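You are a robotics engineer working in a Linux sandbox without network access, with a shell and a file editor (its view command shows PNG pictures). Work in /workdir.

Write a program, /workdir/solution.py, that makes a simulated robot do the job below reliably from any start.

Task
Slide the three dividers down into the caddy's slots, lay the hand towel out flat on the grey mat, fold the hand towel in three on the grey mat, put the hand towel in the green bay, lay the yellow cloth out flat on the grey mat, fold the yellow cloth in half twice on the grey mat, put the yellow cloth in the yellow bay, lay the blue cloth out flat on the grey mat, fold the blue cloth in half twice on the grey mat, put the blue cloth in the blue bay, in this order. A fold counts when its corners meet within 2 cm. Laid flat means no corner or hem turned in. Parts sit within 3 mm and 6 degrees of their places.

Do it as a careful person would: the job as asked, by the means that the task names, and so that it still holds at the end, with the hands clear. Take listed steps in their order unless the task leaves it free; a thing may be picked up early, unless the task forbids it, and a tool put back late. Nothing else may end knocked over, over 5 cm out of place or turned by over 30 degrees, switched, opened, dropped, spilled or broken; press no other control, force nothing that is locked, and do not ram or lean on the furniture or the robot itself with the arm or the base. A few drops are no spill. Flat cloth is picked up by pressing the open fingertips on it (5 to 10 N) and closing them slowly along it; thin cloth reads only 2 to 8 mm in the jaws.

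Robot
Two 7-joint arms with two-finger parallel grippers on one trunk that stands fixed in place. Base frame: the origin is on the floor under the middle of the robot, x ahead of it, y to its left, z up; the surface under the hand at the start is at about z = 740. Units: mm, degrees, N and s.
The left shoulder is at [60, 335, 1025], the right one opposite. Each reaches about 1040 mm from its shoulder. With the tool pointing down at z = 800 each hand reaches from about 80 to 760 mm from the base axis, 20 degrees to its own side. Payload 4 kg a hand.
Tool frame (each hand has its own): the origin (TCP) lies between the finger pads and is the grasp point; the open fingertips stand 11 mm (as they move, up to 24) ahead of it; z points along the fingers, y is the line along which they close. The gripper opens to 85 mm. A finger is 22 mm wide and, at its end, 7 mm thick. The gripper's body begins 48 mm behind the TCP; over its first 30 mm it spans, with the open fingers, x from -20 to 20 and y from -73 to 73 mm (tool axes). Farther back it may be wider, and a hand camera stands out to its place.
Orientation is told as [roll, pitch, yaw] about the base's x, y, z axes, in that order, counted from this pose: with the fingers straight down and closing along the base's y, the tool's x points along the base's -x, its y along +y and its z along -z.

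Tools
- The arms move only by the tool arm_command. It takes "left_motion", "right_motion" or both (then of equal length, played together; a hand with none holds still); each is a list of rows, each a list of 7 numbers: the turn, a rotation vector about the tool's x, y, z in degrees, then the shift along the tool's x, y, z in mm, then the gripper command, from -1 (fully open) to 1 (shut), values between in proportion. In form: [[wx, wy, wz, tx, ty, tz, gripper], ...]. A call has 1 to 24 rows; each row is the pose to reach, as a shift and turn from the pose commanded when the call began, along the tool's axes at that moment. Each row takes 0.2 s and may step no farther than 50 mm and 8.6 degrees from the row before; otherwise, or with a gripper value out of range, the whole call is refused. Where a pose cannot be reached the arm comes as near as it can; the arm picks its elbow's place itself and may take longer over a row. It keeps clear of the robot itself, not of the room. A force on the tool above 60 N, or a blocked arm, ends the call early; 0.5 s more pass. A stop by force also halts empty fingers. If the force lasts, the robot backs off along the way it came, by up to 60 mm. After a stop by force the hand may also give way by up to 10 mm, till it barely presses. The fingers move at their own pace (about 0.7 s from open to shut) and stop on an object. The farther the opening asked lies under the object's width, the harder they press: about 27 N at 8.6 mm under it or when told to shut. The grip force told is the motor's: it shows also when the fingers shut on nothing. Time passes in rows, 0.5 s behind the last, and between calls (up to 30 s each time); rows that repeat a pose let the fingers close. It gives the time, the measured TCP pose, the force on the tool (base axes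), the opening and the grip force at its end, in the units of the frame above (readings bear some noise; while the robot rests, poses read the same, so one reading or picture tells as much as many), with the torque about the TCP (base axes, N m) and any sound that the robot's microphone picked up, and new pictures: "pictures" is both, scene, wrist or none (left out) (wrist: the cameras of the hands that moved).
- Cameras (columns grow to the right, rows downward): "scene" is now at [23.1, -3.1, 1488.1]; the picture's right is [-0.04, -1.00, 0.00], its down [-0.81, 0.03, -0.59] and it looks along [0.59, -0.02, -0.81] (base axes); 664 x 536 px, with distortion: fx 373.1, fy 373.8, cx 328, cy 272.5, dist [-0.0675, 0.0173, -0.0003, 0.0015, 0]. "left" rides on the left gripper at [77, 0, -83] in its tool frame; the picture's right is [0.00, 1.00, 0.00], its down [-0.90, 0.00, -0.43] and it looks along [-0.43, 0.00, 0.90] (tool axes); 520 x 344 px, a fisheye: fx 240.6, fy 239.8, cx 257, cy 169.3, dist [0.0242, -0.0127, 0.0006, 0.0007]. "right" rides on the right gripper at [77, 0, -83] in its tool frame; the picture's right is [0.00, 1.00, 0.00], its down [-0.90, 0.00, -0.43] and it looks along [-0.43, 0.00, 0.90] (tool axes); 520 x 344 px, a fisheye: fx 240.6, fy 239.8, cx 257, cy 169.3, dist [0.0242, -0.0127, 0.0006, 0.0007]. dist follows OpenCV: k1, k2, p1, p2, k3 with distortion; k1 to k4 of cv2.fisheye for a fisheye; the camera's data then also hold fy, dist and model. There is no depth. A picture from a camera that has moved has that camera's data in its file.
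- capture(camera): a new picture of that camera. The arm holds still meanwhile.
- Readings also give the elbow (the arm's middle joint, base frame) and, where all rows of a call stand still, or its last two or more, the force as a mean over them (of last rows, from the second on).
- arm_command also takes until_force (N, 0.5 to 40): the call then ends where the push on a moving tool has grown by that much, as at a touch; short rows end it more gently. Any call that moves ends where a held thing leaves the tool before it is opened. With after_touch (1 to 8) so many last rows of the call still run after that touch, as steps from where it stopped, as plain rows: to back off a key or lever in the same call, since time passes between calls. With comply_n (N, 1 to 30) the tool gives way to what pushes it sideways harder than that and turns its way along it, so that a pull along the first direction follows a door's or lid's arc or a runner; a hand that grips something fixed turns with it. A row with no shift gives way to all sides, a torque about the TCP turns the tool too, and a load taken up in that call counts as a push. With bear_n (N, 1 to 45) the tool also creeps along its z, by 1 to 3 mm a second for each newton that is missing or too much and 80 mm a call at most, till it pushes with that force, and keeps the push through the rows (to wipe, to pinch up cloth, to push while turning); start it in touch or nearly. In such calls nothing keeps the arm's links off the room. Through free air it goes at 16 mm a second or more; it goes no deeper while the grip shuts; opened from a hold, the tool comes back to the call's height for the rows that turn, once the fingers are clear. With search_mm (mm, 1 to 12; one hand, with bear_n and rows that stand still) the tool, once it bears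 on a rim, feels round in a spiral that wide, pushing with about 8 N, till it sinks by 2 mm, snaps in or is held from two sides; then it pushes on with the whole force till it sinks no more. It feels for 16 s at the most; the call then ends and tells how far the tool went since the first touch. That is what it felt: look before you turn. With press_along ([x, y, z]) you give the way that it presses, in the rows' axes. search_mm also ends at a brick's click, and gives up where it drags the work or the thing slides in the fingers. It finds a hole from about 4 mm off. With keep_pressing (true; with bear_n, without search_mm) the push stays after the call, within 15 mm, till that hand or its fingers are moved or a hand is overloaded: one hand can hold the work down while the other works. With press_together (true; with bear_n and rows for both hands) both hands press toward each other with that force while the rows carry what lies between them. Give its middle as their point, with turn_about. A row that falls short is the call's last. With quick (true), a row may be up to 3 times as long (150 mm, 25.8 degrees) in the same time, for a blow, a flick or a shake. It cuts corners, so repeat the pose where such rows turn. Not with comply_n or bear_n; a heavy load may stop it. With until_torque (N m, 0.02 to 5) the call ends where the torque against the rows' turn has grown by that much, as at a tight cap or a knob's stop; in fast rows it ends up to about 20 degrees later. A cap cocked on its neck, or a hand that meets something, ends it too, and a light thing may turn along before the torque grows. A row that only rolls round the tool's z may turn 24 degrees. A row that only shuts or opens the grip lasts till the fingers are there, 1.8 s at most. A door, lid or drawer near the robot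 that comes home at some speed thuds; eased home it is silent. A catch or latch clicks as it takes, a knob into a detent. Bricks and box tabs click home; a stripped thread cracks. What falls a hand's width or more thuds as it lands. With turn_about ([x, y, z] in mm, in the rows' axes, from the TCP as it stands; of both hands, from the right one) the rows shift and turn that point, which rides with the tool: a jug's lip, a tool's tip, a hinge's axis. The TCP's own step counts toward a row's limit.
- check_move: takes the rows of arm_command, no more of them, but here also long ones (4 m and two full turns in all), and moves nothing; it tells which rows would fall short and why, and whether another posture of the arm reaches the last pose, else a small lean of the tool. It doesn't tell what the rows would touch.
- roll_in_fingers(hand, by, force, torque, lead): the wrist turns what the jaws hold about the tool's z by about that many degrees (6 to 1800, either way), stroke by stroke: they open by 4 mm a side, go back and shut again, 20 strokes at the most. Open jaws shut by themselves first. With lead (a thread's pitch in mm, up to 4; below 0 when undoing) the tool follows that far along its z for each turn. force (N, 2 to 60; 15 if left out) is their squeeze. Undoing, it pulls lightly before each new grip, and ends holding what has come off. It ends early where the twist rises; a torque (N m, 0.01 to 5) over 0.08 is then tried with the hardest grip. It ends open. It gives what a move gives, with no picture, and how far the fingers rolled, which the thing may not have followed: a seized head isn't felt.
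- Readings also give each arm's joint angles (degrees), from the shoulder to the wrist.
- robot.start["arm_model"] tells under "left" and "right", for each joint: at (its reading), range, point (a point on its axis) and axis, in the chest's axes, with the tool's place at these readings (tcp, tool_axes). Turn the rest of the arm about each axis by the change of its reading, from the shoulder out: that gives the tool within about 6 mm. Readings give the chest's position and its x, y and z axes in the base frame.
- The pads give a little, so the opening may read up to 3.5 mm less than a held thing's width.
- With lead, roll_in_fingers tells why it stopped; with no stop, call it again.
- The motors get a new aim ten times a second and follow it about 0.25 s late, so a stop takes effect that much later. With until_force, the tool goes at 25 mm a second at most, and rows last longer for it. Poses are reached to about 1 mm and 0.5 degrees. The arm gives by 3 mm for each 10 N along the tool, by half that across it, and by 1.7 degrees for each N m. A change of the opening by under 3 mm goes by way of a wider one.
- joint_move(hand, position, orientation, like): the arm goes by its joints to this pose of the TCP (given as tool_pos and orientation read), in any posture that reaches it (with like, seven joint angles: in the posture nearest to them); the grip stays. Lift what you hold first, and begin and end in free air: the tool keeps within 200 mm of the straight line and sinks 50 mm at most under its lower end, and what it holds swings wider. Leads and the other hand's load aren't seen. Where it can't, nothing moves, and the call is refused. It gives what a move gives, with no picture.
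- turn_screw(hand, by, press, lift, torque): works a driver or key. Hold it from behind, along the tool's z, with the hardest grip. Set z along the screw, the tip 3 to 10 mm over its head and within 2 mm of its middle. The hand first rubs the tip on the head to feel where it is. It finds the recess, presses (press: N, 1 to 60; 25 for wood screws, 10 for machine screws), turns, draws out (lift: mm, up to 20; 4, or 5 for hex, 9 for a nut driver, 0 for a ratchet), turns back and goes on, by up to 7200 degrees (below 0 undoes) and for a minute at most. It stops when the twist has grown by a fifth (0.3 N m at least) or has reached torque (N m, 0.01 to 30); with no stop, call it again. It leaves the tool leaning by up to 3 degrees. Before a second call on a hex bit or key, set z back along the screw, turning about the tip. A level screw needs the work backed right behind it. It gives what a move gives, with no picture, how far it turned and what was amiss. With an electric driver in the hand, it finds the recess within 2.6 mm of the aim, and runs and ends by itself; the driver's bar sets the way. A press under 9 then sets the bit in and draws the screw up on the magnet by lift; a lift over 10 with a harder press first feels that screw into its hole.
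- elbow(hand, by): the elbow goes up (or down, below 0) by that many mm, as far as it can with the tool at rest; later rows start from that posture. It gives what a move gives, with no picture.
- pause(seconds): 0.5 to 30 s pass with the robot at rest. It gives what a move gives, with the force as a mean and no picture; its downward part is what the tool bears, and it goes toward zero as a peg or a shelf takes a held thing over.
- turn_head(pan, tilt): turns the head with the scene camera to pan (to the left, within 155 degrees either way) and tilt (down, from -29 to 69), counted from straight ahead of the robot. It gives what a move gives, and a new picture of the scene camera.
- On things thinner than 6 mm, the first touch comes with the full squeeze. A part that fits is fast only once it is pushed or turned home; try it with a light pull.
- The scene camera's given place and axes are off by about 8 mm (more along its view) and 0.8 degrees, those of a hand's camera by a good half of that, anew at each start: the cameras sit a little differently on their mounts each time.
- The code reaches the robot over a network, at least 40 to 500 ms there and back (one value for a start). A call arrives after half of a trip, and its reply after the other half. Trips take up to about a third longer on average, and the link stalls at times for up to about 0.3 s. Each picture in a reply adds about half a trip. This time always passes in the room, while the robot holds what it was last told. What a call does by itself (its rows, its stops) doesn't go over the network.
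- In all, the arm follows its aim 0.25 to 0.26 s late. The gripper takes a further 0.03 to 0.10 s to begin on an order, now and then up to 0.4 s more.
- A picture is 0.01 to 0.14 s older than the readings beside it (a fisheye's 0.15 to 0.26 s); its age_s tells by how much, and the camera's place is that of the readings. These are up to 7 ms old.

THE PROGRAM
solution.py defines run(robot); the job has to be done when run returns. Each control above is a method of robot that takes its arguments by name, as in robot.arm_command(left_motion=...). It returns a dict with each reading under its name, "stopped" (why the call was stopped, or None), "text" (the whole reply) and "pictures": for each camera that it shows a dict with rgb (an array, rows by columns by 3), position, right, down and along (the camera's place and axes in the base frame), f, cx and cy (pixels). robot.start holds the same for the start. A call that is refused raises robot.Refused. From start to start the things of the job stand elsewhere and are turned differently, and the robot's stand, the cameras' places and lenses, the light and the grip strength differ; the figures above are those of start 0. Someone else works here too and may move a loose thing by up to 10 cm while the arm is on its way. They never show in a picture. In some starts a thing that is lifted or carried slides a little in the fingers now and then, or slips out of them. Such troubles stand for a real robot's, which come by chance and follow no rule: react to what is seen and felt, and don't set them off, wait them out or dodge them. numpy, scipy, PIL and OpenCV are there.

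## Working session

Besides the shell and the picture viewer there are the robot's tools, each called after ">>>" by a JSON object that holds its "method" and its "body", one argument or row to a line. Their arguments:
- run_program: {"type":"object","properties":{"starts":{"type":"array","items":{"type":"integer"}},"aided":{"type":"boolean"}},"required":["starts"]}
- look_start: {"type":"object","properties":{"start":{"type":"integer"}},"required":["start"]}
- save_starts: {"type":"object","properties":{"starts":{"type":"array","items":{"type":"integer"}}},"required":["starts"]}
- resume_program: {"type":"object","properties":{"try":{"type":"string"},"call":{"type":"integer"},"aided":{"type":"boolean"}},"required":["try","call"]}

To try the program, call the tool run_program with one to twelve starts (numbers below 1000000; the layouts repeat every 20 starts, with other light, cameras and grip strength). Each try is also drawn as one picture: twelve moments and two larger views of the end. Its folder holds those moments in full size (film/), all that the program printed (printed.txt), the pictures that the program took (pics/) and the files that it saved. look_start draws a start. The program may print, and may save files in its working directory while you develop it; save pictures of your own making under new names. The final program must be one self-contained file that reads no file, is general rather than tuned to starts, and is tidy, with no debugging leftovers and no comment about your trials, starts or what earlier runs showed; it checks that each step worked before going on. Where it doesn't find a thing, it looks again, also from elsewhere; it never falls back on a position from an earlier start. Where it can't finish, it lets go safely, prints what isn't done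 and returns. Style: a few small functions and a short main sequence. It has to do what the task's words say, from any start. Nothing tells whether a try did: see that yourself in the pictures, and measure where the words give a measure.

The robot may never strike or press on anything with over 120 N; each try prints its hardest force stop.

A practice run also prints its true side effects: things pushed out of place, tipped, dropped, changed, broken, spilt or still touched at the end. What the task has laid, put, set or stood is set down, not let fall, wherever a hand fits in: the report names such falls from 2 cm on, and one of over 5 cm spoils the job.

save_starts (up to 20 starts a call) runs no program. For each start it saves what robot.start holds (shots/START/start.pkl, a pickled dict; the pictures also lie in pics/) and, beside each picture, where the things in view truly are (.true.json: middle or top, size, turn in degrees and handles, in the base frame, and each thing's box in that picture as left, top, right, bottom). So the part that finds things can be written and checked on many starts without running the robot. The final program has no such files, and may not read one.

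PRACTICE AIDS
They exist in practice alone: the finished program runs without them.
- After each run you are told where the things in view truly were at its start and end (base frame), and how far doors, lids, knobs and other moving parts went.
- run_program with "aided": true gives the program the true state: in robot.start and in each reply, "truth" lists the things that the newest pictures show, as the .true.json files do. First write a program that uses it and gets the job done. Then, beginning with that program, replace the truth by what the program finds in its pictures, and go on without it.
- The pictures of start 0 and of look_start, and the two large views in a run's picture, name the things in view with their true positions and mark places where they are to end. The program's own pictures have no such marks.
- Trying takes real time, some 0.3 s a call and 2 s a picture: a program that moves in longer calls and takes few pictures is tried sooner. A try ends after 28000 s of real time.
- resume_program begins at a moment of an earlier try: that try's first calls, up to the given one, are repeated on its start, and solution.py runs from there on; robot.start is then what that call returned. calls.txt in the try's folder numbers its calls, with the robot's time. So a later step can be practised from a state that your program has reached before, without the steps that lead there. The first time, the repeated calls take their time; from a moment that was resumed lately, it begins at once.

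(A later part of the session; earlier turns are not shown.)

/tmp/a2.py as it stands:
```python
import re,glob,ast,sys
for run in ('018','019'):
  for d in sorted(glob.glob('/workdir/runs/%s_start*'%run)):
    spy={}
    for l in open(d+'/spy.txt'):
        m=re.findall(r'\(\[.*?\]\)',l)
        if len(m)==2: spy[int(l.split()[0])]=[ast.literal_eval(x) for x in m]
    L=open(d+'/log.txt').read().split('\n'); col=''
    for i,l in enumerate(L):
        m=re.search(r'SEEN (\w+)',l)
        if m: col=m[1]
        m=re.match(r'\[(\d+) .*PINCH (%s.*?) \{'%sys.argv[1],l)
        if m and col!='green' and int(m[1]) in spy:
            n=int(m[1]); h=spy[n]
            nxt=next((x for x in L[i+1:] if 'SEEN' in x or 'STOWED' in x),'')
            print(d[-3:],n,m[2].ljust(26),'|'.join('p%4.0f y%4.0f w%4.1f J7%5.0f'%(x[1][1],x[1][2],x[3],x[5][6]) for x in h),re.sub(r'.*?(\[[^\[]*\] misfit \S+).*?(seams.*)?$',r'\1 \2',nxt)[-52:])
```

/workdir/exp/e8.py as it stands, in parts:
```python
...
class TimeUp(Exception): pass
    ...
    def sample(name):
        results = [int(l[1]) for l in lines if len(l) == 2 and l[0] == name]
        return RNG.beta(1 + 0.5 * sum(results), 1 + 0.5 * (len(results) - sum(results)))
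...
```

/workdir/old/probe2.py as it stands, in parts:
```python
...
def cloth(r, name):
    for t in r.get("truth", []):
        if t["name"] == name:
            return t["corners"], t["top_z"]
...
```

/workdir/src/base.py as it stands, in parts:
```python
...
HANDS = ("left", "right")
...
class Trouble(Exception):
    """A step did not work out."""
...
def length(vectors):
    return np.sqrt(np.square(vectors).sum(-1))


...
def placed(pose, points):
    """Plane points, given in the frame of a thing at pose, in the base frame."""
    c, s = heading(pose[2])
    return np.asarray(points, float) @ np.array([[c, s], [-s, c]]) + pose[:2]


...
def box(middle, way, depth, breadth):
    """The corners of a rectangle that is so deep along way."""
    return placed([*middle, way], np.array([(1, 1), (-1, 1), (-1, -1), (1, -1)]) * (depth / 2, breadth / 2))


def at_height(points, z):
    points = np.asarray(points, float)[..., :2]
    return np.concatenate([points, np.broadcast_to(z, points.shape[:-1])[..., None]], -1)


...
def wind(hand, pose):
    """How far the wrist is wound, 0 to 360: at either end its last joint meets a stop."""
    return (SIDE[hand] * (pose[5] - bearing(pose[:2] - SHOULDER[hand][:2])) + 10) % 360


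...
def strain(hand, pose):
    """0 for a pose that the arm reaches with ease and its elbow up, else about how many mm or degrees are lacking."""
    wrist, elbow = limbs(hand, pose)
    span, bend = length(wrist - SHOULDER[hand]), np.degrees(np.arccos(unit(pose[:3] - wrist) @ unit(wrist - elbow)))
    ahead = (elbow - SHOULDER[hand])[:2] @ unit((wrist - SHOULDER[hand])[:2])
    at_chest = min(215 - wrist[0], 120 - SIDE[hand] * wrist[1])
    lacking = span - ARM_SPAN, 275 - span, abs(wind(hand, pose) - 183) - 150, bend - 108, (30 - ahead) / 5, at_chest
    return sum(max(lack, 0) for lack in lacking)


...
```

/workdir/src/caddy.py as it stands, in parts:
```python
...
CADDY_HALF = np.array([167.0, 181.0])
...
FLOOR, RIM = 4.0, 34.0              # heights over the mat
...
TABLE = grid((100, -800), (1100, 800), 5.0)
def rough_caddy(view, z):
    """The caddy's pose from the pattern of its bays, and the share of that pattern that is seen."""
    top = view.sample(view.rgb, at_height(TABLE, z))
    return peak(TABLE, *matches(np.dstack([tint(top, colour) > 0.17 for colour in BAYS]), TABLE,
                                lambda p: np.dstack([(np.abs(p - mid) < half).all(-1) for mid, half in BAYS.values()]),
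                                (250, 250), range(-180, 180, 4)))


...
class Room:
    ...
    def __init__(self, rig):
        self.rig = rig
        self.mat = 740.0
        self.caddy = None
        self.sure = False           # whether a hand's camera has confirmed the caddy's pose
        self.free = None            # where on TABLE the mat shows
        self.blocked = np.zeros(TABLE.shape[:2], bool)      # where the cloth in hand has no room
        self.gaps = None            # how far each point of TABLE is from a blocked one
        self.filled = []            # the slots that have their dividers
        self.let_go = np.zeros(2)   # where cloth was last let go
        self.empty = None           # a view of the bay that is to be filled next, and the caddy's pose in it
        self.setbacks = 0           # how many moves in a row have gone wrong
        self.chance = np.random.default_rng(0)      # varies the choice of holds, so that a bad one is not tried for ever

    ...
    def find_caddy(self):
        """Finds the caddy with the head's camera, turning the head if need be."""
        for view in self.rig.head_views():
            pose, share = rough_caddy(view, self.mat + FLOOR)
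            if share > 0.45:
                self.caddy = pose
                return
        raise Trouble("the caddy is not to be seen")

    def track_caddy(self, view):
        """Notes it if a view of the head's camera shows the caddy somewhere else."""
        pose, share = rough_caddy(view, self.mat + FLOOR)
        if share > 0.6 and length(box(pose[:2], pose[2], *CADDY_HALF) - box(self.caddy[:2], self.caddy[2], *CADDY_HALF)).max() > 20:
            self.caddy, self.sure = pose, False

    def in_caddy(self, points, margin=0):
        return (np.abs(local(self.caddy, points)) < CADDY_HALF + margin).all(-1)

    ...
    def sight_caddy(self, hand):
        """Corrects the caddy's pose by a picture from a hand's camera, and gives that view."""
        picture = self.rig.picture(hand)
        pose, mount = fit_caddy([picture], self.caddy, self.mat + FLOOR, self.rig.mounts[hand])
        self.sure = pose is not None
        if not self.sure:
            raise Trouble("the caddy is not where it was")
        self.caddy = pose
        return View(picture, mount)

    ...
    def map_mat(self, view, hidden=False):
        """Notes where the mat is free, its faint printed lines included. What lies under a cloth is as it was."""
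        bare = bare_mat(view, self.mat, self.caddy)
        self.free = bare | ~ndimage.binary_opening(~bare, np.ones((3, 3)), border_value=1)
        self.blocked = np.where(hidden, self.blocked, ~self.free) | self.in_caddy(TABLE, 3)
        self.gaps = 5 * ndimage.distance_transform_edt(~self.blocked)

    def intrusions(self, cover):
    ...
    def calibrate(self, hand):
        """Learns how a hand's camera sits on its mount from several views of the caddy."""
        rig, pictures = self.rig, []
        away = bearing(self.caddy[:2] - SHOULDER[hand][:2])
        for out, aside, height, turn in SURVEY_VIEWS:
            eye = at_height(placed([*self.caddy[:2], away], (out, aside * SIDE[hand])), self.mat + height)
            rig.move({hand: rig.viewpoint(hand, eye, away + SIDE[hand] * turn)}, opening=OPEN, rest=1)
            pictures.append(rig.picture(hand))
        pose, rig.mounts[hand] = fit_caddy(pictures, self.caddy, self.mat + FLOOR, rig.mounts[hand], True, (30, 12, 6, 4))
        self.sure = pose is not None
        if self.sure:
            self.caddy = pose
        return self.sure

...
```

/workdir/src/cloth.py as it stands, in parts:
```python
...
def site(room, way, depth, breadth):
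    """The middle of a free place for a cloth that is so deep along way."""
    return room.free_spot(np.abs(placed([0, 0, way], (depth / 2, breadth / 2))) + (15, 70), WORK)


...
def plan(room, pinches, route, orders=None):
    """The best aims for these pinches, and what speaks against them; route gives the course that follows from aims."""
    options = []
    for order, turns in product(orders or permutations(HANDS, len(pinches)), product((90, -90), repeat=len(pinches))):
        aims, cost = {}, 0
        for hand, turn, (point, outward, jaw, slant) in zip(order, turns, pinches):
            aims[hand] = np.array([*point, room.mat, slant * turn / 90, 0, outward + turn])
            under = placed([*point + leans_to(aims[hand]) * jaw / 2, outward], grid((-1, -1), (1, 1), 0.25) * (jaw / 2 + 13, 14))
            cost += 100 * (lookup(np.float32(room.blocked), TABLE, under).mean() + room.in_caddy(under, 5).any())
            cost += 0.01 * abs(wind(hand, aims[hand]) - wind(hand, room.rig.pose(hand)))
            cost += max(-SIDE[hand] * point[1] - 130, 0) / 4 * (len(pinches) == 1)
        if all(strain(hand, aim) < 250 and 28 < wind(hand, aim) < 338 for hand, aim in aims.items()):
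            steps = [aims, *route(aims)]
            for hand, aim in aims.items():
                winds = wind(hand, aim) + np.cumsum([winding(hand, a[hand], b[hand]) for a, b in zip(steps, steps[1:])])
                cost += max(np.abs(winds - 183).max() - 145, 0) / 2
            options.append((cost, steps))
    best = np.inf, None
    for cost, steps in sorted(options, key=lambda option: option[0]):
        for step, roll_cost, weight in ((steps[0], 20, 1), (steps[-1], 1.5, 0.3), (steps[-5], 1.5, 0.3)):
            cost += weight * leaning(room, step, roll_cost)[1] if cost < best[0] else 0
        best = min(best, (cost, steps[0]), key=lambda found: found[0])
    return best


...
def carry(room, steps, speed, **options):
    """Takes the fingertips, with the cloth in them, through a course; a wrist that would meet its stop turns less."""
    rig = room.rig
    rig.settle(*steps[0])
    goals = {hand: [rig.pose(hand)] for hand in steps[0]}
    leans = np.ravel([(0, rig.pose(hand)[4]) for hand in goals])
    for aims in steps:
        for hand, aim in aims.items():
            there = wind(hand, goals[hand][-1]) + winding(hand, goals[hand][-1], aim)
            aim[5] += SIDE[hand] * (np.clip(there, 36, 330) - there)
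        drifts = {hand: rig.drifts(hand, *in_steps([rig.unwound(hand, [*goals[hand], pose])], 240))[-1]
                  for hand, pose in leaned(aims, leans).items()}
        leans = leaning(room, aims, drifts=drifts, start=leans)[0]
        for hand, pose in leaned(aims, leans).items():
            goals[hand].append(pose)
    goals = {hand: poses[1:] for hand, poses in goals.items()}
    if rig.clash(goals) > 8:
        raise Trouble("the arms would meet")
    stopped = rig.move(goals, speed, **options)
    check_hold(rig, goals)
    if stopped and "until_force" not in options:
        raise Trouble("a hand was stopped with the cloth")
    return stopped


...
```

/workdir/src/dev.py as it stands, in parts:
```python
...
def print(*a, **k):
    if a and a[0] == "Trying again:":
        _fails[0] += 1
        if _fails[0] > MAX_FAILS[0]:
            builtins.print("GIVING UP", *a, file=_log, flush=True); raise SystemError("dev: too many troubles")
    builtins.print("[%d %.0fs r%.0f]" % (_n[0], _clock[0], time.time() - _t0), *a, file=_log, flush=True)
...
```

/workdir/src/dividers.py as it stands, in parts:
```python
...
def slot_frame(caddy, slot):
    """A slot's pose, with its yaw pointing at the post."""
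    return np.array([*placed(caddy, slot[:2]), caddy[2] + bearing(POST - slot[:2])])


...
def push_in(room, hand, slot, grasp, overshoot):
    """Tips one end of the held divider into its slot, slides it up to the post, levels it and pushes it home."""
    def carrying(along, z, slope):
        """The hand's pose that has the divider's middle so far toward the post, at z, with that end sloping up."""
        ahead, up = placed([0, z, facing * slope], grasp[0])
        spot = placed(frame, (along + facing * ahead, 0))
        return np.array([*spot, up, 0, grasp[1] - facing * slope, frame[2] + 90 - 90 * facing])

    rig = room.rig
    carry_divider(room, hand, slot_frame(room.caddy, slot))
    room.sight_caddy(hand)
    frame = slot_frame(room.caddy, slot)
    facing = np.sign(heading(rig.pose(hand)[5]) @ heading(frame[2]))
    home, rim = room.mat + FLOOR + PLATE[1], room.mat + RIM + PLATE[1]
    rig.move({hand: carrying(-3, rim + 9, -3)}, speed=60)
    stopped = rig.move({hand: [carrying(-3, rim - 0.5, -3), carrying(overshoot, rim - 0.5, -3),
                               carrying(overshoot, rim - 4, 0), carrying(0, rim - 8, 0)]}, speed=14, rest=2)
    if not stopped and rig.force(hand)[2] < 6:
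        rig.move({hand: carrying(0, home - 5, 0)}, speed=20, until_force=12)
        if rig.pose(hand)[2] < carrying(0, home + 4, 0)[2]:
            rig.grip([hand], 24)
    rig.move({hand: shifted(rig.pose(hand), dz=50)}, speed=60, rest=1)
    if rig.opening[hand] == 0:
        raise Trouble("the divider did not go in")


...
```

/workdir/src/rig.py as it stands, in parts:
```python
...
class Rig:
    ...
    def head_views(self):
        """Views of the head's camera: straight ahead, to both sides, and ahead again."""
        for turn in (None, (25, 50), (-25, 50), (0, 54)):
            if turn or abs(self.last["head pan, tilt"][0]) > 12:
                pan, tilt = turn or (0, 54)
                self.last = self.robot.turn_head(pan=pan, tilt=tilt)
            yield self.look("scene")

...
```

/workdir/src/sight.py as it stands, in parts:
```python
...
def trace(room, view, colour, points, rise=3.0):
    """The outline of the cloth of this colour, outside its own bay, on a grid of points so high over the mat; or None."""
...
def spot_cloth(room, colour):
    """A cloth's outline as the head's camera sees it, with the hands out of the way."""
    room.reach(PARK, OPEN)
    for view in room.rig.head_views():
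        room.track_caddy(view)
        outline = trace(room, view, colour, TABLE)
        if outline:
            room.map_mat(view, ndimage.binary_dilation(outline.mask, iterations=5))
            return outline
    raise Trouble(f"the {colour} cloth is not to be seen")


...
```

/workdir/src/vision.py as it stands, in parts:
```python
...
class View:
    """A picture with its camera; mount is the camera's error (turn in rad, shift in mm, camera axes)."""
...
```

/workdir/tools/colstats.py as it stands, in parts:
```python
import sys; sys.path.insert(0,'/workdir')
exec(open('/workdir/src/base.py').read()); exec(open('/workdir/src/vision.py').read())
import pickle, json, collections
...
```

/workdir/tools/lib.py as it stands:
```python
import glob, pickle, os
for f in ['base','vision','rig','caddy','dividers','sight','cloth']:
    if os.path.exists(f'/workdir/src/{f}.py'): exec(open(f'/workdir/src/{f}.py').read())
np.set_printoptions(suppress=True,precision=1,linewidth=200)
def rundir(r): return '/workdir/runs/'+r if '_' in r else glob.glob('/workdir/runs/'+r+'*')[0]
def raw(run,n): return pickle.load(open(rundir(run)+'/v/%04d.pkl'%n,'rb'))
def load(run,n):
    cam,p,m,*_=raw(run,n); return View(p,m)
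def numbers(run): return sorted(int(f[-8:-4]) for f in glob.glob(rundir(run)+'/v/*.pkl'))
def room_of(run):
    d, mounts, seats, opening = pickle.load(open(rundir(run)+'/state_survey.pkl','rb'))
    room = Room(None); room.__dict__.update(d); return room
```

View /workdir/view/m.png

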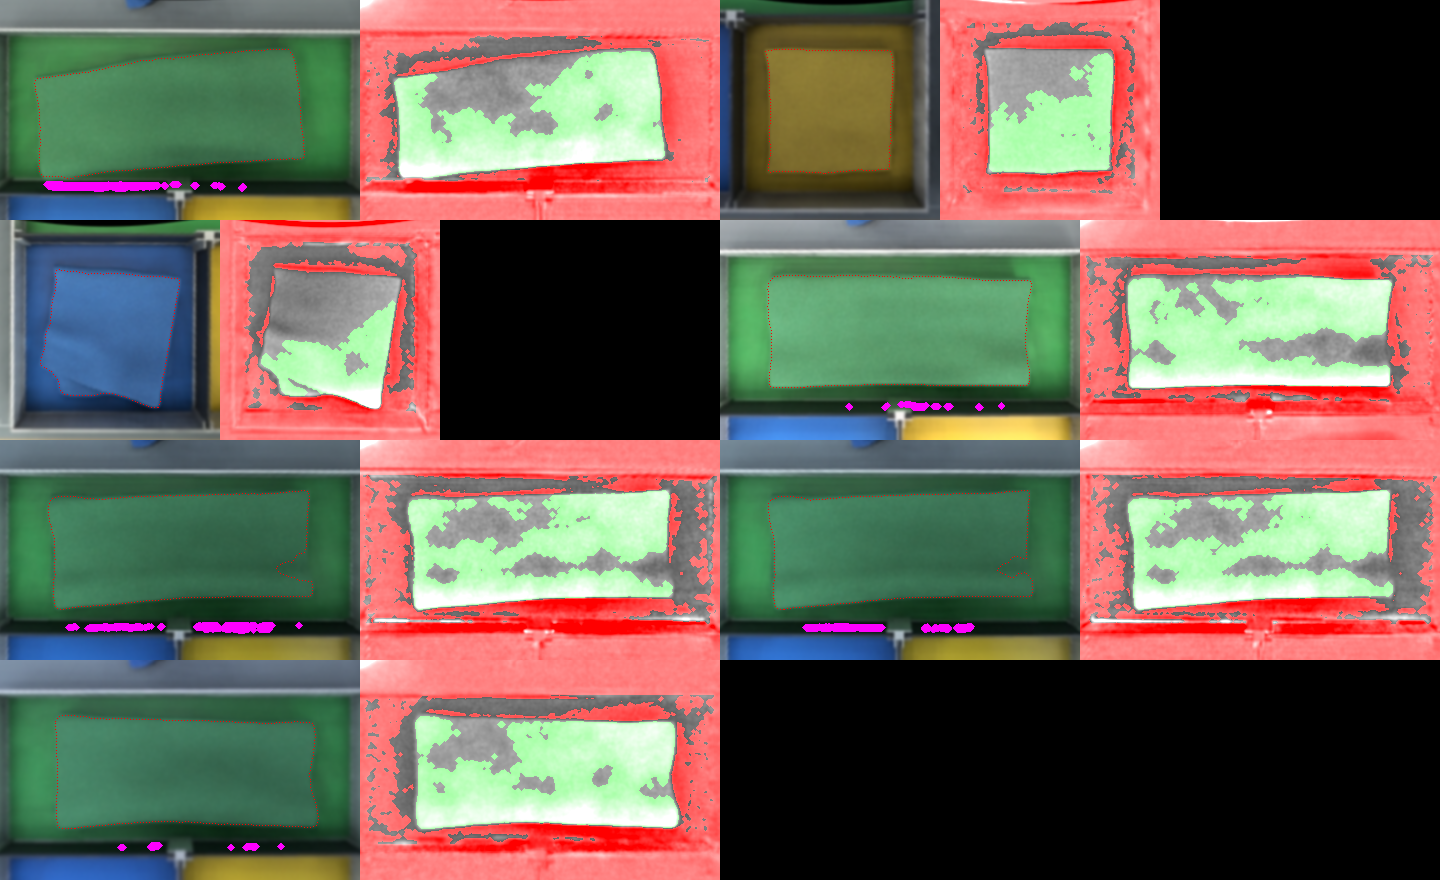

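```bash
cd /workdir; python3 /tmp/a2.py S; python3 /tmp/a2.py F2
```

```text
301 85 S sp 48 4.5 20 30 low      p -27 y -93 w 8.5 J7  -60|p   7 y -94 w 4.6 J7   47 [123.  115.6 124.8 137.9] misfit 9.7 
301 98 S sp 64 5 16 20 low        p -27 y-100 w 3.8 J7  -50|p   7 y-100 w 8.0 J7   34 [112.8  92.3 120.9 126.8] misfit 14.7 
301 111 S sp 64 5 16 20 low        p -24 y -87 w 3.6 J7  -58|p  14 y -87 w 3.4 J7   51 [ 88.8  97.9 129.  123.1] misfit 13.0 
301 125 S sp 48 4.5 20 30 up       p -24 y -85 w 2.2 J7  -62|p   8 y -84 w 4.4 J7   56 [121.7 109.8 133.7 109.9] misfit 8.6 
301 138 S sp 36 5 10 20 up         p -19 y -76 w 2.6 J7  -68|p  13 y -76 w 4.0 J7   65 [112.8 131.  155.4 107.5] misfit 20.3 
301 154 SR sp 36 5 10 20 low       p -18 y -88 w 2.5 J7  -60|p   0 y -88 w 4.0 J7   42 [160 386s r1039] STOWED blue SR sp 36 5 10 20 low
303 161 S sp 36 5 10 20 up         p -24 y -90 w 7.0 J7  -50|p  14 y -90 w 6.1 J7   56 [128.  120.1 122.1 126.2] misfit 6.3 
303 175 S sp 36 5 10 20 low        p -22 y -92 w 7.7 J7  -52|p  15 y -92 w 5.5 J7   51 [121.7 125.5 122.3 123. ] misfit 5.3 
303 189 S sp 48 4.5 20 30 up       p -22 y -92 w 6.3 J7  -57|p  15 y -91 w 6.0 J7   62 [125.3 129.4 120.4 126.2] misfit 10.8 
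303 202 S sp 26 6 10 35 low        p -26 y -94 w 2.3 J7  -58|p  11 y -94 w 0.0 J7   54 [115.4 122.3 121.1 128. ] misfit 7.9 
303 217 S sp 64 5 16 20 up         p -29 y -94 w 4.3 J7  -37|p   6 y -93 w13.2 J7   48 [116.4 124.6 135.1 127.8] misfit 11.1 
303 242 SR sp 48 4.5 20 30 up      p   1 y  90 w 5.3 J7   75|p -26 y  90 w14.9 J7  -86 [248 591s r1537] STOWED yellow SR sp 48 4.5 20 30 up
304 319 S sp 48 7 10 20 low        p -25 y -89 w 4.8 J7  -59|p  12 y -90 w 4.7 J7   58 [124.4 129.  121.1 120.1] misfit 6.3 
304 334 S sp 48 7 10 20 up         p -24 y -89 w12.6 J7  -53|p  14 y -89 w 6.3 J7   57 [126.5 127.3 117.  124.6] misfit 4.3 
304 347 S sp 48 4.5 10 20 up       p -37 y -91 w 4.5 J7  -42|p  -0 y -91 w 6.4 J7   45 [124.2 126.3 124.7 119.9] misfit 7.8 
304 361 S sp 36 5 10 20 up         p -27 y -80 w 3.3 J7  -55|p   6 y -80 w 0.0 J7   59 [120.  114.3 126.2 127.2] misfit 11.9 
304 376 S sp 26 6 10 35 low        p -26 y -91 w 2.6 J7  -54|p   7 y -90 w 0.0 J7   56 [116.6 114.5 130.7 133.7] misfit 12.6 
308 343 S sp 48 4.5 20 30 low      p -27 y -90 w 5.0 J7  -60|p   7 y -91 w 6.5 J7   50 [127.3 123.9 120.1 130.7] misfit 14.4 
308 356 S sp 36 5 10 20 up         p -26 y -98 w 4.2 J7  -53|p  12 y -98 w 9.3 J7   43 [132.5 128.6 130.3 123.8] misfit 10.6 
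308 369 S sp 36 5 10 20 up         p -24 y -82 w 3.0 J7  -59|p   8 y -83 w 0.0 J7   53 [133.2 122.6 132.8 124.1] misfit 14.9 
308 536 S sp 48 4.5 20 30 low      p -10 y -94 w 7.4 J7  -75|p -10 y  86 w 4.2 J7 -116 [122.3 122.8 121.4 125.2] misfit 3.3 
308 550 S sp 26 6 10 35 low        p -11 y -92 w 5.2 J7  -78|p -10 y  88 w 4.4 J7 -128 
310 160 S sp 48 4.5 20 30 up       p -26 y -90 w 4.7 J7  -67|p   7 y -90 w 4.3 J7   50 [119.8 117.4 127.7 124.6] misfit 10.3 
310 173 S sp 26 6 10 35 low        p -25 y -96 w 1.9 J7  -67|p   8 y -96 w 1.3 J7   44 [114.   97.8 153.6 148.4] misfit 26.3 
310 373 S sp 48 4.5 10 20 up       p -24 y -93 w 2.9 J7  -62|p  14 y -93 w 5.8 J7   56 [127.4 116.2 113.8 120. ] misfit 11.3 
310 389 S sp 64 5 16 20 up         p -37 y -94 w 4.6 J7  -42|p   1 y -94 w 4.7 J7   48 [110.1 120.3 121.4 120.6] misfit 8.5 
310 404 S sp 64 5 16 20 up         p -28 y -91 w 4.4 J7  -49|p   7 y -91 w10.5 J7   53 [108.7 120.3 119.1 117.1] misfit 15.8 
312 147 S sp 64 5 16 20 up         p -25 y -88 w 8.1 J7  -60|p   8 y -88 w 3.2 J7   55 [107.3 107.2 124.3 121.3] misfit 9.6 
312 160 S sp 48 4.5 20 30 up       p -27 y -84 w 6.5 J7  -61|p   7 y -83 w 3.2 J7   55 [ 90.4 131.4 135.5 140.4] misfit 7.4 
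312 175 S sp 48 4.5 10 20 low      p -19 y -97 w 2.4 J7  -63|p  12 y -97 w 3.3 J7   50 [104.1 111.2 124.7 136.5] misfit 15.5 
312 188 S sp 36 5 10 20 low        p -27 y -97 w 3.6 J7  -58|p   6 y -97 w 2.4 J7   42 [109.7 129.1 125.2 135.4] misfit 8.2 
312 201 S sp 36 5 10 20 up         p -27 y -95 w 4.4 J7  -60|p   7 y -96 w12.1 J7   41 [111.1 137.  124.5 157.5] misfit 11.0 
312 219 SR sp 36 5 10 20 up        p  15 y  86 w 6.6 J7  101|p  48 y -94 w 6.3 J7  122 [225 547s r1553] STOWED yellow SR sp 36 5 10 20 up
312 496 S sp 64 5 16 20 low        p -29 y -93 w 7.6 J7  -56|p   6 y -92 w 6.1 J7   46 [108.1 124.5 144.9 119.5] misfit 12.5 
312 511 S sp 36 5 10 20 up         p -17 y -86 w 3.0 J7  -68|p  10 y -86 w 1.6 J7   52 [116.3 123.4 132.8 136.3] misfit 11.4 
312 524 S sp 48 4.5 10 20 up       p -19 y -97 w 3.4 J7  -64|p  13 y -97 w 2.2 J7   47 [129.7 110.  129.6 129.6] misfit 9.9 
312 538 S sp 64 5 16 20 up         p -24 y -87 w 2.3 J7  -60|p   8 y -87 w 5.9 J7   56 [ 97.3 108.5 132.3 131.8] misfit 17.4 
312 551 S sp 36 5 10 20 low        p -20 y -84 w 2.4 J7  -70|p  14 y -84 w 3.3 J7   64 [101.5 110.3 128.6 139.8] misfit 22.3 
402 525 S 48 7                     p -28 y -92 w 4.9 J7  -42|p   6 y -93 w 4.3 J7   42 [125.6 124.4 122.9 123.2] misfit 5.5 seams 0.012
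402 545 SR 36 6.5                  p  18 y  94 w 6.4 J7  114|p -22 y  94 w 6.9 J7 -101 [553 1404s r2941] NOT-STOWED yellow SR 36 6.5
403 315 S 36 5                     p -27 y -82 w 3.0 J7  -51|p  11 y -82 w 4.8 J7   66 [124.5 121.9 125.3 128. ] misfit 12.9 seams 0.013
403 335 SR 48 8                    p  17 y  92 w 2.4 J7   98|p -21 y  92 w 5.0 J7  -99 [339 896s r1834] NOT-STOWED blue SR 48 8
403 445 SR 42 7                    p  20 y  87 w 4.9 J7   96|p -21 y  87 w 4.3 J7 -102 [452 1197s r2563] NOT-STOWED blue SR 42 7
408 252 S 48 8                     p -30 y -90 w 7.1 J7  -51|p   8 y -90 w 6.3 J7   54 [124.8 128.2 121.3 116. ] misfit 4.9 seams 0.011
408 271 SR 48 7                    p  19 y  90 w 3.5 J7  106|p -22 y  90 w 8.7 J7 -104 [275 726s r1360] NOT-STOWED yellow SR 48 7
409 459 S 42 7                     p -31 y -94 w 2.8 J7  -45|p   6 y -93 w 6.5 J7   50 [463 1289s r2755] NOT-STOWED blue S 42 7
410 444 S 48 8                     p -29 y -94 w 6.4 J7  -48|p   7 y -94 w 4.2 J7   49 [448 1318s r2724] NOT-STOWED blue S 48 8
411 233 S 36 6.5                   p -31 y -89 w14.7 J7  -45|p   6 y -89 w 6.6 J7   53 [123.4  99.6 126.5 125.6] misfit 8.3 seams 0.019
301 72 F2                         p -29 y -92 w 3.0 J7  -26|p   6 y -91 w 4.5 J7   39 [125.1 118.2 122.6 128.5] misfit 4.6 
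303 147 F2                         p -29 y -90 w 6.0 J7  -16|p   6 y -90 w 4.4 J7   40 [121.2 116.5 120.  122.8] misfit 5.1 
304 306 F2                         p -29 y -91 w 5.8 J7  -21|p   6 y -90 w 4.9 J7   38 [129.1 125.3 121.7 123.5] misfit 5.3 
306 63 F2                         p -28 y -89 w 6.5 J7  -26|p   6 y -89 w 4.4 J7   44 [ 93.1 117.  126.8 130.5] misfit 11.6 
306 315 F2                         p -28 y -91 w 3.3 J7  -25|p   6 y -90 w 4.4 J7   49 [125.8 132.1 121.2 121.8] misfit 5.3 
308 330 F2                         p -28 y -90 w 6.7 J7  -26|p   6 y -90 w 4.3 J7   42 [123.1 122.9 123.1 125.1] misfit 4.2 
308 519 F2                         p -10 y -90 w 4.8 J7  -61|p -10 y  89 w 5.4 J7 -112 [125.5 121.5 120.4 126.6] misfit 5.6 
309 165 F2                         p -24 y -90 w 2.5 J7  -32|p  14 y -90 w 3.8 J7   46 [115.3 126.8 122.8 142.9] misfit 14.4 
310 147 F2                         p -29 y -91 w 4.9 J7  -36|p   6 y -91 w 4.5 J7   39 [121.8 123.7 122.9 122.3] misfit 4.8 
310 360 F2                         p -29 y -91 w 4.5 J7  -28|p   6 y -90 w 4.3 J7   43 [121.6 122.7 119.2 124. ] misfit 3.6 
312 134 F2                         p -30 y -91 w 4.7 J7  -30|p   6 y -91 w 3.7 J7   35 [117.6 121.7 124.3 121.9] misfit 6.2 
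312 483 F2                         p -29 y -88 w 5.2 J7  -24|p   6 y -88 w 3.7 J7   39 [129.6 123.5 121.2 122.8] misfit 8.0 
402 203 F2                         p -24 y -90 w 5.1 J7  -35|p  14 y -90 w 3.7 J7   37 [121.4 125.3 119.2 127.3] misfit 5.0 seams 0.048
402 510 F2                         p -22 y -91 w 2.6 J7  -33|p  17 y -90 w 5.3 J7   37 [121.6 129.2 126.5 116.8] misfit 9.1 seams 0.017
403 299 F2                         p -27 y -90 w 2.0 J7  -22|p  11 y -90 w 5.0 J7   37 [118.5 114.7 122.5 131. ] misfit 5.6 seams 0.017
403 428 F2                         p -35 y -91 w 5.1 J7  -24|p   2 y -91 w 4.2 J7   38 [124.2 123.1 121.3 123.2] misfit 2.5 seams 0.012
403 564 F2                         p -27 y -90 w 2.3 J7  -46|p  11 y -89 w 4.2 J7   46 [120.  133.6 126.9 118.8] misfit 16.4 seams 0.015
404 355 F2                         p -35 y -88 w 2.4 J7  -14|p   1 y -88 w 5.8 J7   39 [128.5 125.2 119.9 133.6] misfit 13.9 seams 0.015
408 237 F2                         p -27 y -90 w 6.5 J7  -34|p  11 y -89 w 6.1 J7   50 [123.1 122.5 121.6 120.3] misfit 5.1 seams 0.011
409 443 F2                         p -27 y -90 w 4.0 J7  -20|p  12 y -90 w 4.7 J7   48 [123.4 122.8 121.  122.8] misfit 2.8 seams 0.015
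410 429 F2                         p -36 y -89 w 4.3 J7  -13|p   0 y -88 w 3.9 J7   41 [124.5 125.2 122.1 122.9] misfit 2.5 seams 0.012
411 216 F2                         p -35 y -91 w 5.3 J7  -12|p   2 y -91 w 4.4 J7   39 [124.3 124.3 120.8 124.1] misfit 4.7 seams 0.014
411 530 F2                         p -25 y -88 w 5.8 J7  -30|p  14 y -88 w 4.0 J7   42 [127.7 119.7 119.9 127.8] misfit 5.6 seams 0.011
```

```bash
cd /workdir && cat > /tmp/f4.py <<'EOF'
import re,ast
exec(open('/workdir/tools/lib.py').read())
R=[]
for d in glob.glob('/workdir/runs/01[789]_start*'):
    for l in open(d+'/spy.txt'):
        m=re.findall(r'\(\[.*?\]\)',l)
        if 'arm_command' not in l: continue
        hs=[h for h in HANDS if h+'_motion' in l]
        for h,x in zip(hs,m):
            x=ast.literal_eval(x); p=np.array(x[0]+x[1]); R.append((wind(h,p),185-x[5][6],p[3],p[4],h=='left'))
R=np.array(R)
for lo in range(0,360,15):
    s=R[(R[:,0]>=lo)&(R[:,0]<lo+15)]
    if len(s) and (lo<70 or lo>270): print(lo,len(s),np.percentile(s[:,1]-s[:,0],(0,2,10,50,90,98,100)).round(), 'real extremes',s[:,1].min(),s[:,1].max())
EOF
python3 /tmp/f4.py
```

```text
15 6 [-6. -5. -5. -1. -1. -0. -0.] real extremes 21.19999999999999 28.400000000000006
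30 512 [-18. -14.  -6.   2.   9.  22.  38.] real extremes 18.0 75.8
45 428 [-44. -30. -22.   1.  26.  32.  41.] real extremes 10.800000000000011 93.4
60 2851 [-64. -32. -16.  -2.  11.  39.  63.] real extremes 9.199999999999989 129.2
285 849 [-103.  -96.  -80.  -44.   -7.   24.   75.] real extremes 189.7 360.7
300 274 [-99. -95. -76. -20.  -1.   4.  35.] real extremes 203.4 335.5
315 435 [-64. -47. -29. -15.  -5.  19.  20.] real extremes 259.9 340.6
330 136 [-72. -66. -47. -19.  -6.   4.   4.] real extremes 258.3 342.4
```

```bash
cd /workdir && cp -r src old/src_019 && grep -h "SEEN.*after F1" runs/019_start*/log.txt | cut -c1-150; grep -h "SEEN.*after F3" runs/019_start*/log.txt | cut -c1-150
python3 - <<'EOF'
import re
def sub(f,a,b,n=1):
    s=open(f).read(); assert s.count(a)>=1,(f,a); assert n!=1 or s.count(a)==1,(f,a,s.count(a)); open(f,'w').write(s.replace(a,b))
# winds
sub('src/base.py','abs(wind(hand, pose) - 183) - 150','abs(wind(hand, pose) - 189) - 156')
sub('src/cloth.py','28 < wind(hand, aim) < 338','28 < wind(hand, aim) < 350')
sub('src/cloth.py','max(np.abs(winds - 183).max() - 145, 0) / 2','max(np.abs(winds - 189).max() - 151, 0) / 2')
sub('src/cloth.py','np.clip(there, 36, 330)','np.clip(there, 36, 342)')
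# caddy
sub('src/caddy.py','''        for view in self.rig.head_views():
            pose, share = rough_caddy(view, self.mat + FLOOR)
            if share > 0.45:
                self.caddy = pose
                return
        raise Trouble("the caddy is not to be seen")

    def track_caddy(self, view):
        """Notes it if a view of the head's camera shows the caddy somewhere else."""
        pose, share = rough_caddy(view, self.mat + FLOOR)
        if share > 0.6 and length(box(pose[:2], pose[2], *CADDY_HALF) - box(self.caddy[:2], self.caddy[2], *CADDY_HALF)).max() > 20:
            self.caddy, self.sure = pose, False
''','''        if not any(self.track_caddy(view, 0.45, 14) for view in self.rig.head_views()):
            raise Trouble("the caddy is not to be seen")

    def track_caddy(self, view, least=0.6, leeway=20):
        """Whether a view of the head's camera shows this share of the caddy; notes it if that has moved."""
        pose, share = rough_caddy(view, self.mat + FLOOR)
        marks = box((0, 0), 0, *CADDY_HALF)
        if share > least and (self.caddy is None or length(placed(pose, marks) - placed(self.caddy, marks)).max() > leeway):
            self.caddy, self.sure = pose, False
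        return share > least
''')
sub('src/caddy.py','''        """Corrects the caddy's pose by a picture from a hand's camera, and gives that view."""''','''        """Corrects the caddy's pose by a picture from a hand's camera, if that fits it, and gives that view."""''')
sub('src/caddy.py','''        if not self.sure:
            raise Trouble("the caddy is not where it was")
        self.caddy = pose
        return View(picture, mount)''','''        if self.sure:
            self.caddy = pose
        return View(picture, mount)''')
sub('src/caddy.py','''        self.blocked = np.where(hidden, self.blocked, ~self.free) | self.in_caddy(TABLE, 3)
''','''        blocked = np.where(hidden, self.blocked, ~self.free) | self.in_caddy(TABLE, 3)
        self.blocked = ndimage.binary_opening(blocked, np.ones((5, 5)), border_value=1)
''')
sub('src/caddy.py','''        self.empty = None           # a view of the bay that is to be filled next, and the caddy's pose in it''','''        self.empty = {}             # for each bay: a view of it before it was filled, and the caddy's pose then''')
sub('src/sight.py','ndimage.binary_dilation(outline.mask, iterations=5))\n            return outline','ndimage.binary_dilation(outline.mask, np.ones((3, 3)), iterations=6))\n            return outline')
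sub('src/dividers.py','''    room.sight_caddy(hand)
    frame = slot_frame(room.caddy, slot)
''','''    room.sight_caddy(hand)
    if not room.sure:
        raise Trouble("the caddy is not where it was")
    frame = slot_frame(room.caddy, slot)
''')
EOF
cat > /tmp/f5.py <<'EOF'
import sys,re
exec(open('/workdir/tools/lib.py').read())
tiles=[]
for s in sys.argv[1:]:
    name='019_start'+s; room=room_of(name); log=open(rundir(name)+'/log.txt').read()
    marks=[(int(m[1]),m[2],np.array(m[3].split(),float)) for m in re.finditer(r'\[(\d+) .*BAYVIEW (\w+) \[(.*)\]',log)]
    colour=None; out=[]
    for n in numbers(name):
        if n<marks[0][0] or raw(name,n)[0]!='scene': continue
        _,c,room.caddy=[m for m in marks if m[0]<=n][-1]
        if c!=colour: room.blocked[:]=False; colour=c
        view=load(name,n); o=trace(room,view,colour,TABLE)
        if not o: continue
        room.map_mat(view, ndimage.binary_dilation(o.mask, np.ones((3, 3)), iterations=6))
        out.append((n,colour[0],site(room,-90,245,245).tolist(),site(room,-90,346,246).tolist()))
        im=view.sample(view.rgb,at_height(TABLE,room.mat)); im[room.blocked]=im[room.blocked]*0.5+(110,0,0)
        last=im
    print(s,out); tiles.append(last[20:170,40:300][::-1,::-1])
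tiles+=[tiles[0]*0]*(-len(tiles)%4)
cv2.imwrite('/workdir/view/m.png',cv2.resize(np.vstack([np.hstack(tiles[i:i+4]) for i in range(0,len(tiles),4)])[...,::-1],None,fx=1.5,fy=1.5))
EOF
python3 /tmp/f5.py 401 402 403 404 405 406 407 408 409 410 411 412 | sed 's/\.0//g; s/, /,/g'
```

```text
[196 521s r965] SEEN yellow after F1 [124.5 248.8 124.  241. ] misfit 5.0 share 0.512 at [405. 177.] seams 0.012
[285 734s r1457] SEEN yellow after F1 [121.2 243.3 124.4 241.8] misfit 13.0 share 0.499 at [406. 179.] seams 0.013
[504 1273s r2634] SEEN yellow after F1 [122.4 243.5 123.4 246.6] misfit 6.1 share 0.506 at [403. 179.] seams 0.013
[293 775s r1529] SEEN blue after F1 [121.5 245.5 122.2 247.5] misfit 6.0 share 0.506 at [403. 135.] seams 0.020
[421 1106s r2270] SEEN blue after F1 [119.6 246.6 121.3 242.2] misfit 4.9 share 0.497 at [403. 135.] seams 0.013
[558 1466s r3098] SEEN yellow after F1 [121.  245.5 121.5 244.1] misfit 3.0 share 0.5 at [403. 135.] seams 0.010
[349 939s r1970] SEEN blue after F1 [122.2 245.2 120.1 242.4] misfit 3.8 share 0.497 at [406. 182.] seams 0.013
[231 614s r1085] SEEN yellow after F1 [124.7 244.8 119.1 242.6] misfit 7.1 share 0.498 at [434. 159.] seams 0.012
[435 1218s r2602] SEEN blue after F1 [122.6 246.7 120.7 246.4] misfit 5.0 share 0.505 at [405. 176.] seams 0.015
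[423 1245s r2566] SEEN blue after F1 [123.1 245.7 122.3 245.1] misfit 4.9 share 0.507 at [404. 188.] seams 0.014
[210 590s r1047] SEEN yellow after F1 [120.9 244.9 120.6 242.4] misfit 4.8 share 0.495 at [404. 187.] seams 0.012
[299 825s r1591] SEEN yellow after F1 [237.  236.2 237.6 238.4] misfit 5.1 share 0.945 at [436. 337.] seams 0.014
[303 837s r1609] SEEN yellow after F1 [236.9 236.5 237.6 238.4] misfit 5.2 share 0.945 at [435. 337.] seams 0.015
[307 848s r1626] SEEN yellow after F1 [236.8 236.1 237.7 238.6] misfit 5.2 share 0.945 at [436. 337.] seams 0.014
[320 877s r1673] SEEN yellow after F1 [236.8 236.3 237.9 238.4] misfit 5.3 share 0.945 at [436. 337.] seams 0.015
[324 889s r1691] SEEN yellow after F1 [237.1 236.2 237.5 238.4] misfit 5.2 share 0.945 at [435. 337.] seams 0.014
[328 900s r1710] SEEN yellow after F1 [236.7 236.  237.8 238.4] misfit 5.1 share 0.944 at [436. 336.] seams 0.015
[341 931s r1759] SEEN yellow after F1 [236.7 237.6 238.6 237.5] misfit 5.0 share 0.948 at [436. 337.] seams 0.013
[345 942s r1777] SEEN yellow after F1 [236.6 237.5 238.5 237.6] misfit 4.9 share 0.947 at [435. 337.] seams 0.013
[349 954s r1795] SEEN yellow after F1 [236.6 237.7 238.6 237.4] misfit 4.8 share 0.947 at [435. 337.] seams 0.014
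[361 981s r1836] SEEN yellow after F1 [236.5 237.7 238.8 238.1] misfit 4.8 share 0.949 at [436. 337.] seams 0.012
[365 993s r1853] SEEN yellow after F1 [236.6 237.8 238.8 238.1] misfit 4.8 share 0.949 at [436. 336.] seams 0.013
[369 1005s r1873] SEEN yellow after F1 [236.6 237.8 238.8 238. ] misfit 4.8 share 0.949 at [436. 336.] seams 0.013
[382 1034s r1917] SEEN yellow after F1 [236.7 237.6 238.4 238.3] misfit 4.8 share 0.949 at [436. 337.] seams 0.013
[386 1046s r1935] SEEN yellow after F1 [236.7 237.6 238.3 238.3] misfit 4.8 share 0.949 at [436. 337.] seams 0.013
[390 1058s r1951] SEEN yellow after F1 [236.7 237.6 238.5 238.5] misfit 4.8 share 0.949 at [436. 336.] seams 0.014
[403 1088s r1996] SEEN yellow after F1 [236.6 238.1 239.  238. ] misfit 5.4 share 0.95 at [436. 336.] seams 0.013
[407 1099s r2014] SEEN yellow after F1 [236.7 238.1 238.9 238.1] misfit 5.3 share 0.95 at [436. 336.] seams 0.012
[411 1111s r2031] SEEN yellow after F1 [236.4 237.7 238.8 238. ] misfit 5.5 share 0.948 at [436. 337.] seams 0.012
[423 1139s r2070] SEEN yellow after F1 [236.8 239.8 238.1 236.2] misfit 5.1 share 0.948 at [435. 336.] seams 0.013
[427 1150s r2086] SEEN yellow after F1 [236.6 239.7 238.  236.2] misfit 5.0 share 0.947 at [435. 336.] seams 0.013
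[431 1161s r2102] SEEN yellow after F1 [236.6 239.7 238.  235.9] misfit 5.1 share 0.947 at [435. 336.] seams 0.012
[444 1188s r2139] SEEN yellow after F1 [236.8 239.7 237.7 236.1] misfit 5.0 share 0.947 at [435. 336.] seams 0.013
[448 1200s r2153] SEEN yellow after F1 [236.8 239.9 237.6 235.8] misfit 5.0 share 0.947 at [435. 336.] seams 0.012
[452 1212s r2172] SEEN yellow after F1 [236.9 239.8 237.7 236.1] misfit 5.0 share 0.948 at [435. 336.] seams 0.012
[465 1241s r2214] SEEN yellow after F1 [236.8 239.8 237.9 236.5] misfit 7.1 share 0.948 at [435. 336.] seams 0.012
[469 1253s r2230] SEEN yellow after F1 [236.7 239.8 238.  236.5] misfit 7.1 share 0.948 at [435. 336.] seams 0.012
[473 1264s r2247] SEEN yellow after F1 [236.7 239.8 237.9 236.5] misfit 7.0 share 0.948 at [435. 336.] seams 0.012
[487 1296s r2295] SEEN yellow after F1 [236.8 240.  237.8 237.8] misfit 4.7 share 0.952 at [435. 336.] seams 0.013
[491 1307s r2314] SEEN yellow after F1 [236.5 240.1 237.8 237.6] misfit 4.6 share 0.951 at [435. 336.] seams 0.013
[495 1318s r2331] SEEN yellow after F1 [236.6 240.1 237.8 237.6] misfit 4.4 share 0.951 at [435. 336.] seams 0.012
[524 1396s r2513] SEEN yellow after F1 [121.8 247.7 122.9 237.9] misfit 2.5 share 0.5 at [405. 183.] seams 0.010
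[180 513s r940] SEEN green after F3 [105.5 256.6 123.7 256.6] misfit 7.9 share 0.349 at [404. 199.] seams 0.014
[284 783s r1671] SEEN green after F3 [108.6 257.2 122.6 259.3] misfit 8.8 share 0.353 at [399. 201.] seams 0.015
[474 1293s r2900] SEEN green after F3 [126.2 248.5 119.1 257.8] misfit 9.8 share 0.368 at [403. 196.] seams 0.055
[519 1417s r3181] SEEN green after F3 [118.2 250.2 106.6 253.9] misfit 7.5 share 0.336 at [399. 200.] seams 0.013
[167 480s r876] SEEN green after F3 [107.3 251.5 113.  262.8] misfit 5.7 share 0.336 at [402. 204.] seams 0.017
[175 502s r986] SEEN green after F3 [115.  254.  123.5 256.5] misfit 11.1 share 0.362 at [402. 213.] seams 0.027
[292 805s r1815] SEEN green after F3 [109.3 250.3 113.8 261.6] misfit 5.3 share 0.34 at [407. 220.] seams 0.016
[473 1294s r3004] SEEN green after F3 [125.  249.4 108.7 264.9] misfit 9.5 share 0.355 at [406. 213.] seams 0.018
[170 526s r981] SEEN green after F3 [104.6 254.7 113.2 257.3] misfit 5.5 share 0.333 at [411. 205.] seams 0.013
401 [(123,'g',[440,215],[440,270]),(330,'g',[435,215],[435,270])]
402 [(98,'y',[405,235],[405,290]),(131,'y',[405,235],[405,290]),(354,'y',[405,235],[405,290]),(375,'y',[405,235],[405,290]),(426,'y',[405,235],[405,290]),(557,'g',[405,235],[405,290]),(593,'g',[405,235],[405,290])]
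403 [(98,'b',[405,185],[405,240]),(262,'b',[405,185],[405,240]),(341,'b',[405,185],[405,240]),(372,'b',[405,185],[405,240]),(456,'y',[405,185],[405,240]),(483,'y',[405,185],[405,240]),(590,'y',[405,185],[405,240])]
404 [(124,'g',[405,240],[405,295]),(198,'b',[405,235],[405,290]),(318,'b',[405,235],[405,290]),(435,'b',[405,235],[405,290]),(563,'b',[405,235],[405,290])]
405 [(98,'y',[405,215],[405,270]),(252,'y',[405,215],[405,270]),(300,'y',[405,215],[405,270]),(373,'y',[405,215],[405,270]),(563,'y',[405,215],[405,270])]
406 [(313,'b',[405,290],[405,340]),(541,'b',[405,290],[405,340])]
407 [(99,'g',[405,250],[405,305]),(160,'g',[405,250],[405,305]),(347,'g',[405,250],[405,305]),(511,'g',[405,250],[405,305]),(561,'g',[405,250],[405,305])]
408 [(98,'y',[405,215],[405,270]),(130,'y',[405,215],[405,270]),(176,'y',[405,215],[405,270]),(190,'y',[405,215],[405,270]),(279,'g',[885,130],[885,165]),(392,'g',[885,130],[885,175]),(401,'g',[885,130],[885,175]),(495,'g',[885,130],[885,175]),(505,'g',[885,130],[885,175]),(515,'g',[885,130],[885,175]),(546,'g',[885,130],[885,175])]
409 [(122,'b',[405,220],[435,275]),(231,'b',[405,220],[470,275]),(329,'b',[405,220],[465,275]),(372,'b',[405,220],[460,275]),(465,'b',[405,220],[470,275]),(509,'b',[405,220],[465,275]),(550,'b',[435,220],[470,275])]
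410 [(98,'g',[405,235],[405,290]),(124,'g',[405,235],[405,290]),(199,'b',[405,235],[405,290]),(255,'b',[405,215],[405,270]),(282,'b',[405,235],[405,290]),(393,'b',[405,215],[405,270]),(452,'y',[785,50],[785,-5]),(501,'y',[785,50],[785,-5]),(517,'y',[785,50],[785,-5])]
411 [(98,'y',[405,240],[405,295]),(123,'y',[405,240],[405,295]),(165,'y',[405,240],[405,295]),(249,'y',[405,240],[405,295]),(297,'y',[405,240],[405,295]),(301,'y',[405,240],[405,295]),(305,'y',[405,240],[405,295]),(318,'y',[405,240],[405,295]),(322,'y',[405,240],[405,295]),(326,'y',[405,240],[405,295]),(339,'y',[405,240],[405,295]),(343,'y',[405,240],[405,295]),(347,'y',[405,240],[405,295]),(359,'y',[405,240],[405,295]),(363,'y',[405,240],[405,295]),(367,'y',[405,240],[405,295]),(380,'y',[405,240],[405,295]),(384,'y',[405,240],[405,295]),(388,'y',[405,240],[405,295]),(401,'y',[405,240],[405,295]),(405,'y',[405,240],[405,295]),(409,'y',[405,240],[405,295]),(421,'y',[405,240],[405,295]),(425,'y',[405,240],[405,295]),(429,'y',[405,240],[405,295]),(442,'y',[405,240],[405,295]),(446,'y',[405,240],[405,295]),(450,'y',[405,240],[405,295]),(463,'y',[405,240],[405,295]),(467,'y',[405,240],[405,295]),(471,'y',[405,240],[405,295]),(484,'y',[405,240],[405,295]),(489,'y',[405,240],[405,295]),(493,'y',[405,240],[405,295]),(543,'y',[405,240],[405,295]),(547,'y',[405,245],[405,300]),(551,'y',[405,240],[405,295]),(557,'g',[880,115],[900,160])]
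412 [(143,'b',[405,245],[405,300]),(180,'b',[405,245],[405,300]),(426,'b',[405,245],[405,300]),(513,'b',[405,285],[405,340]),(538,'b',[405,290],[400,345])]
```

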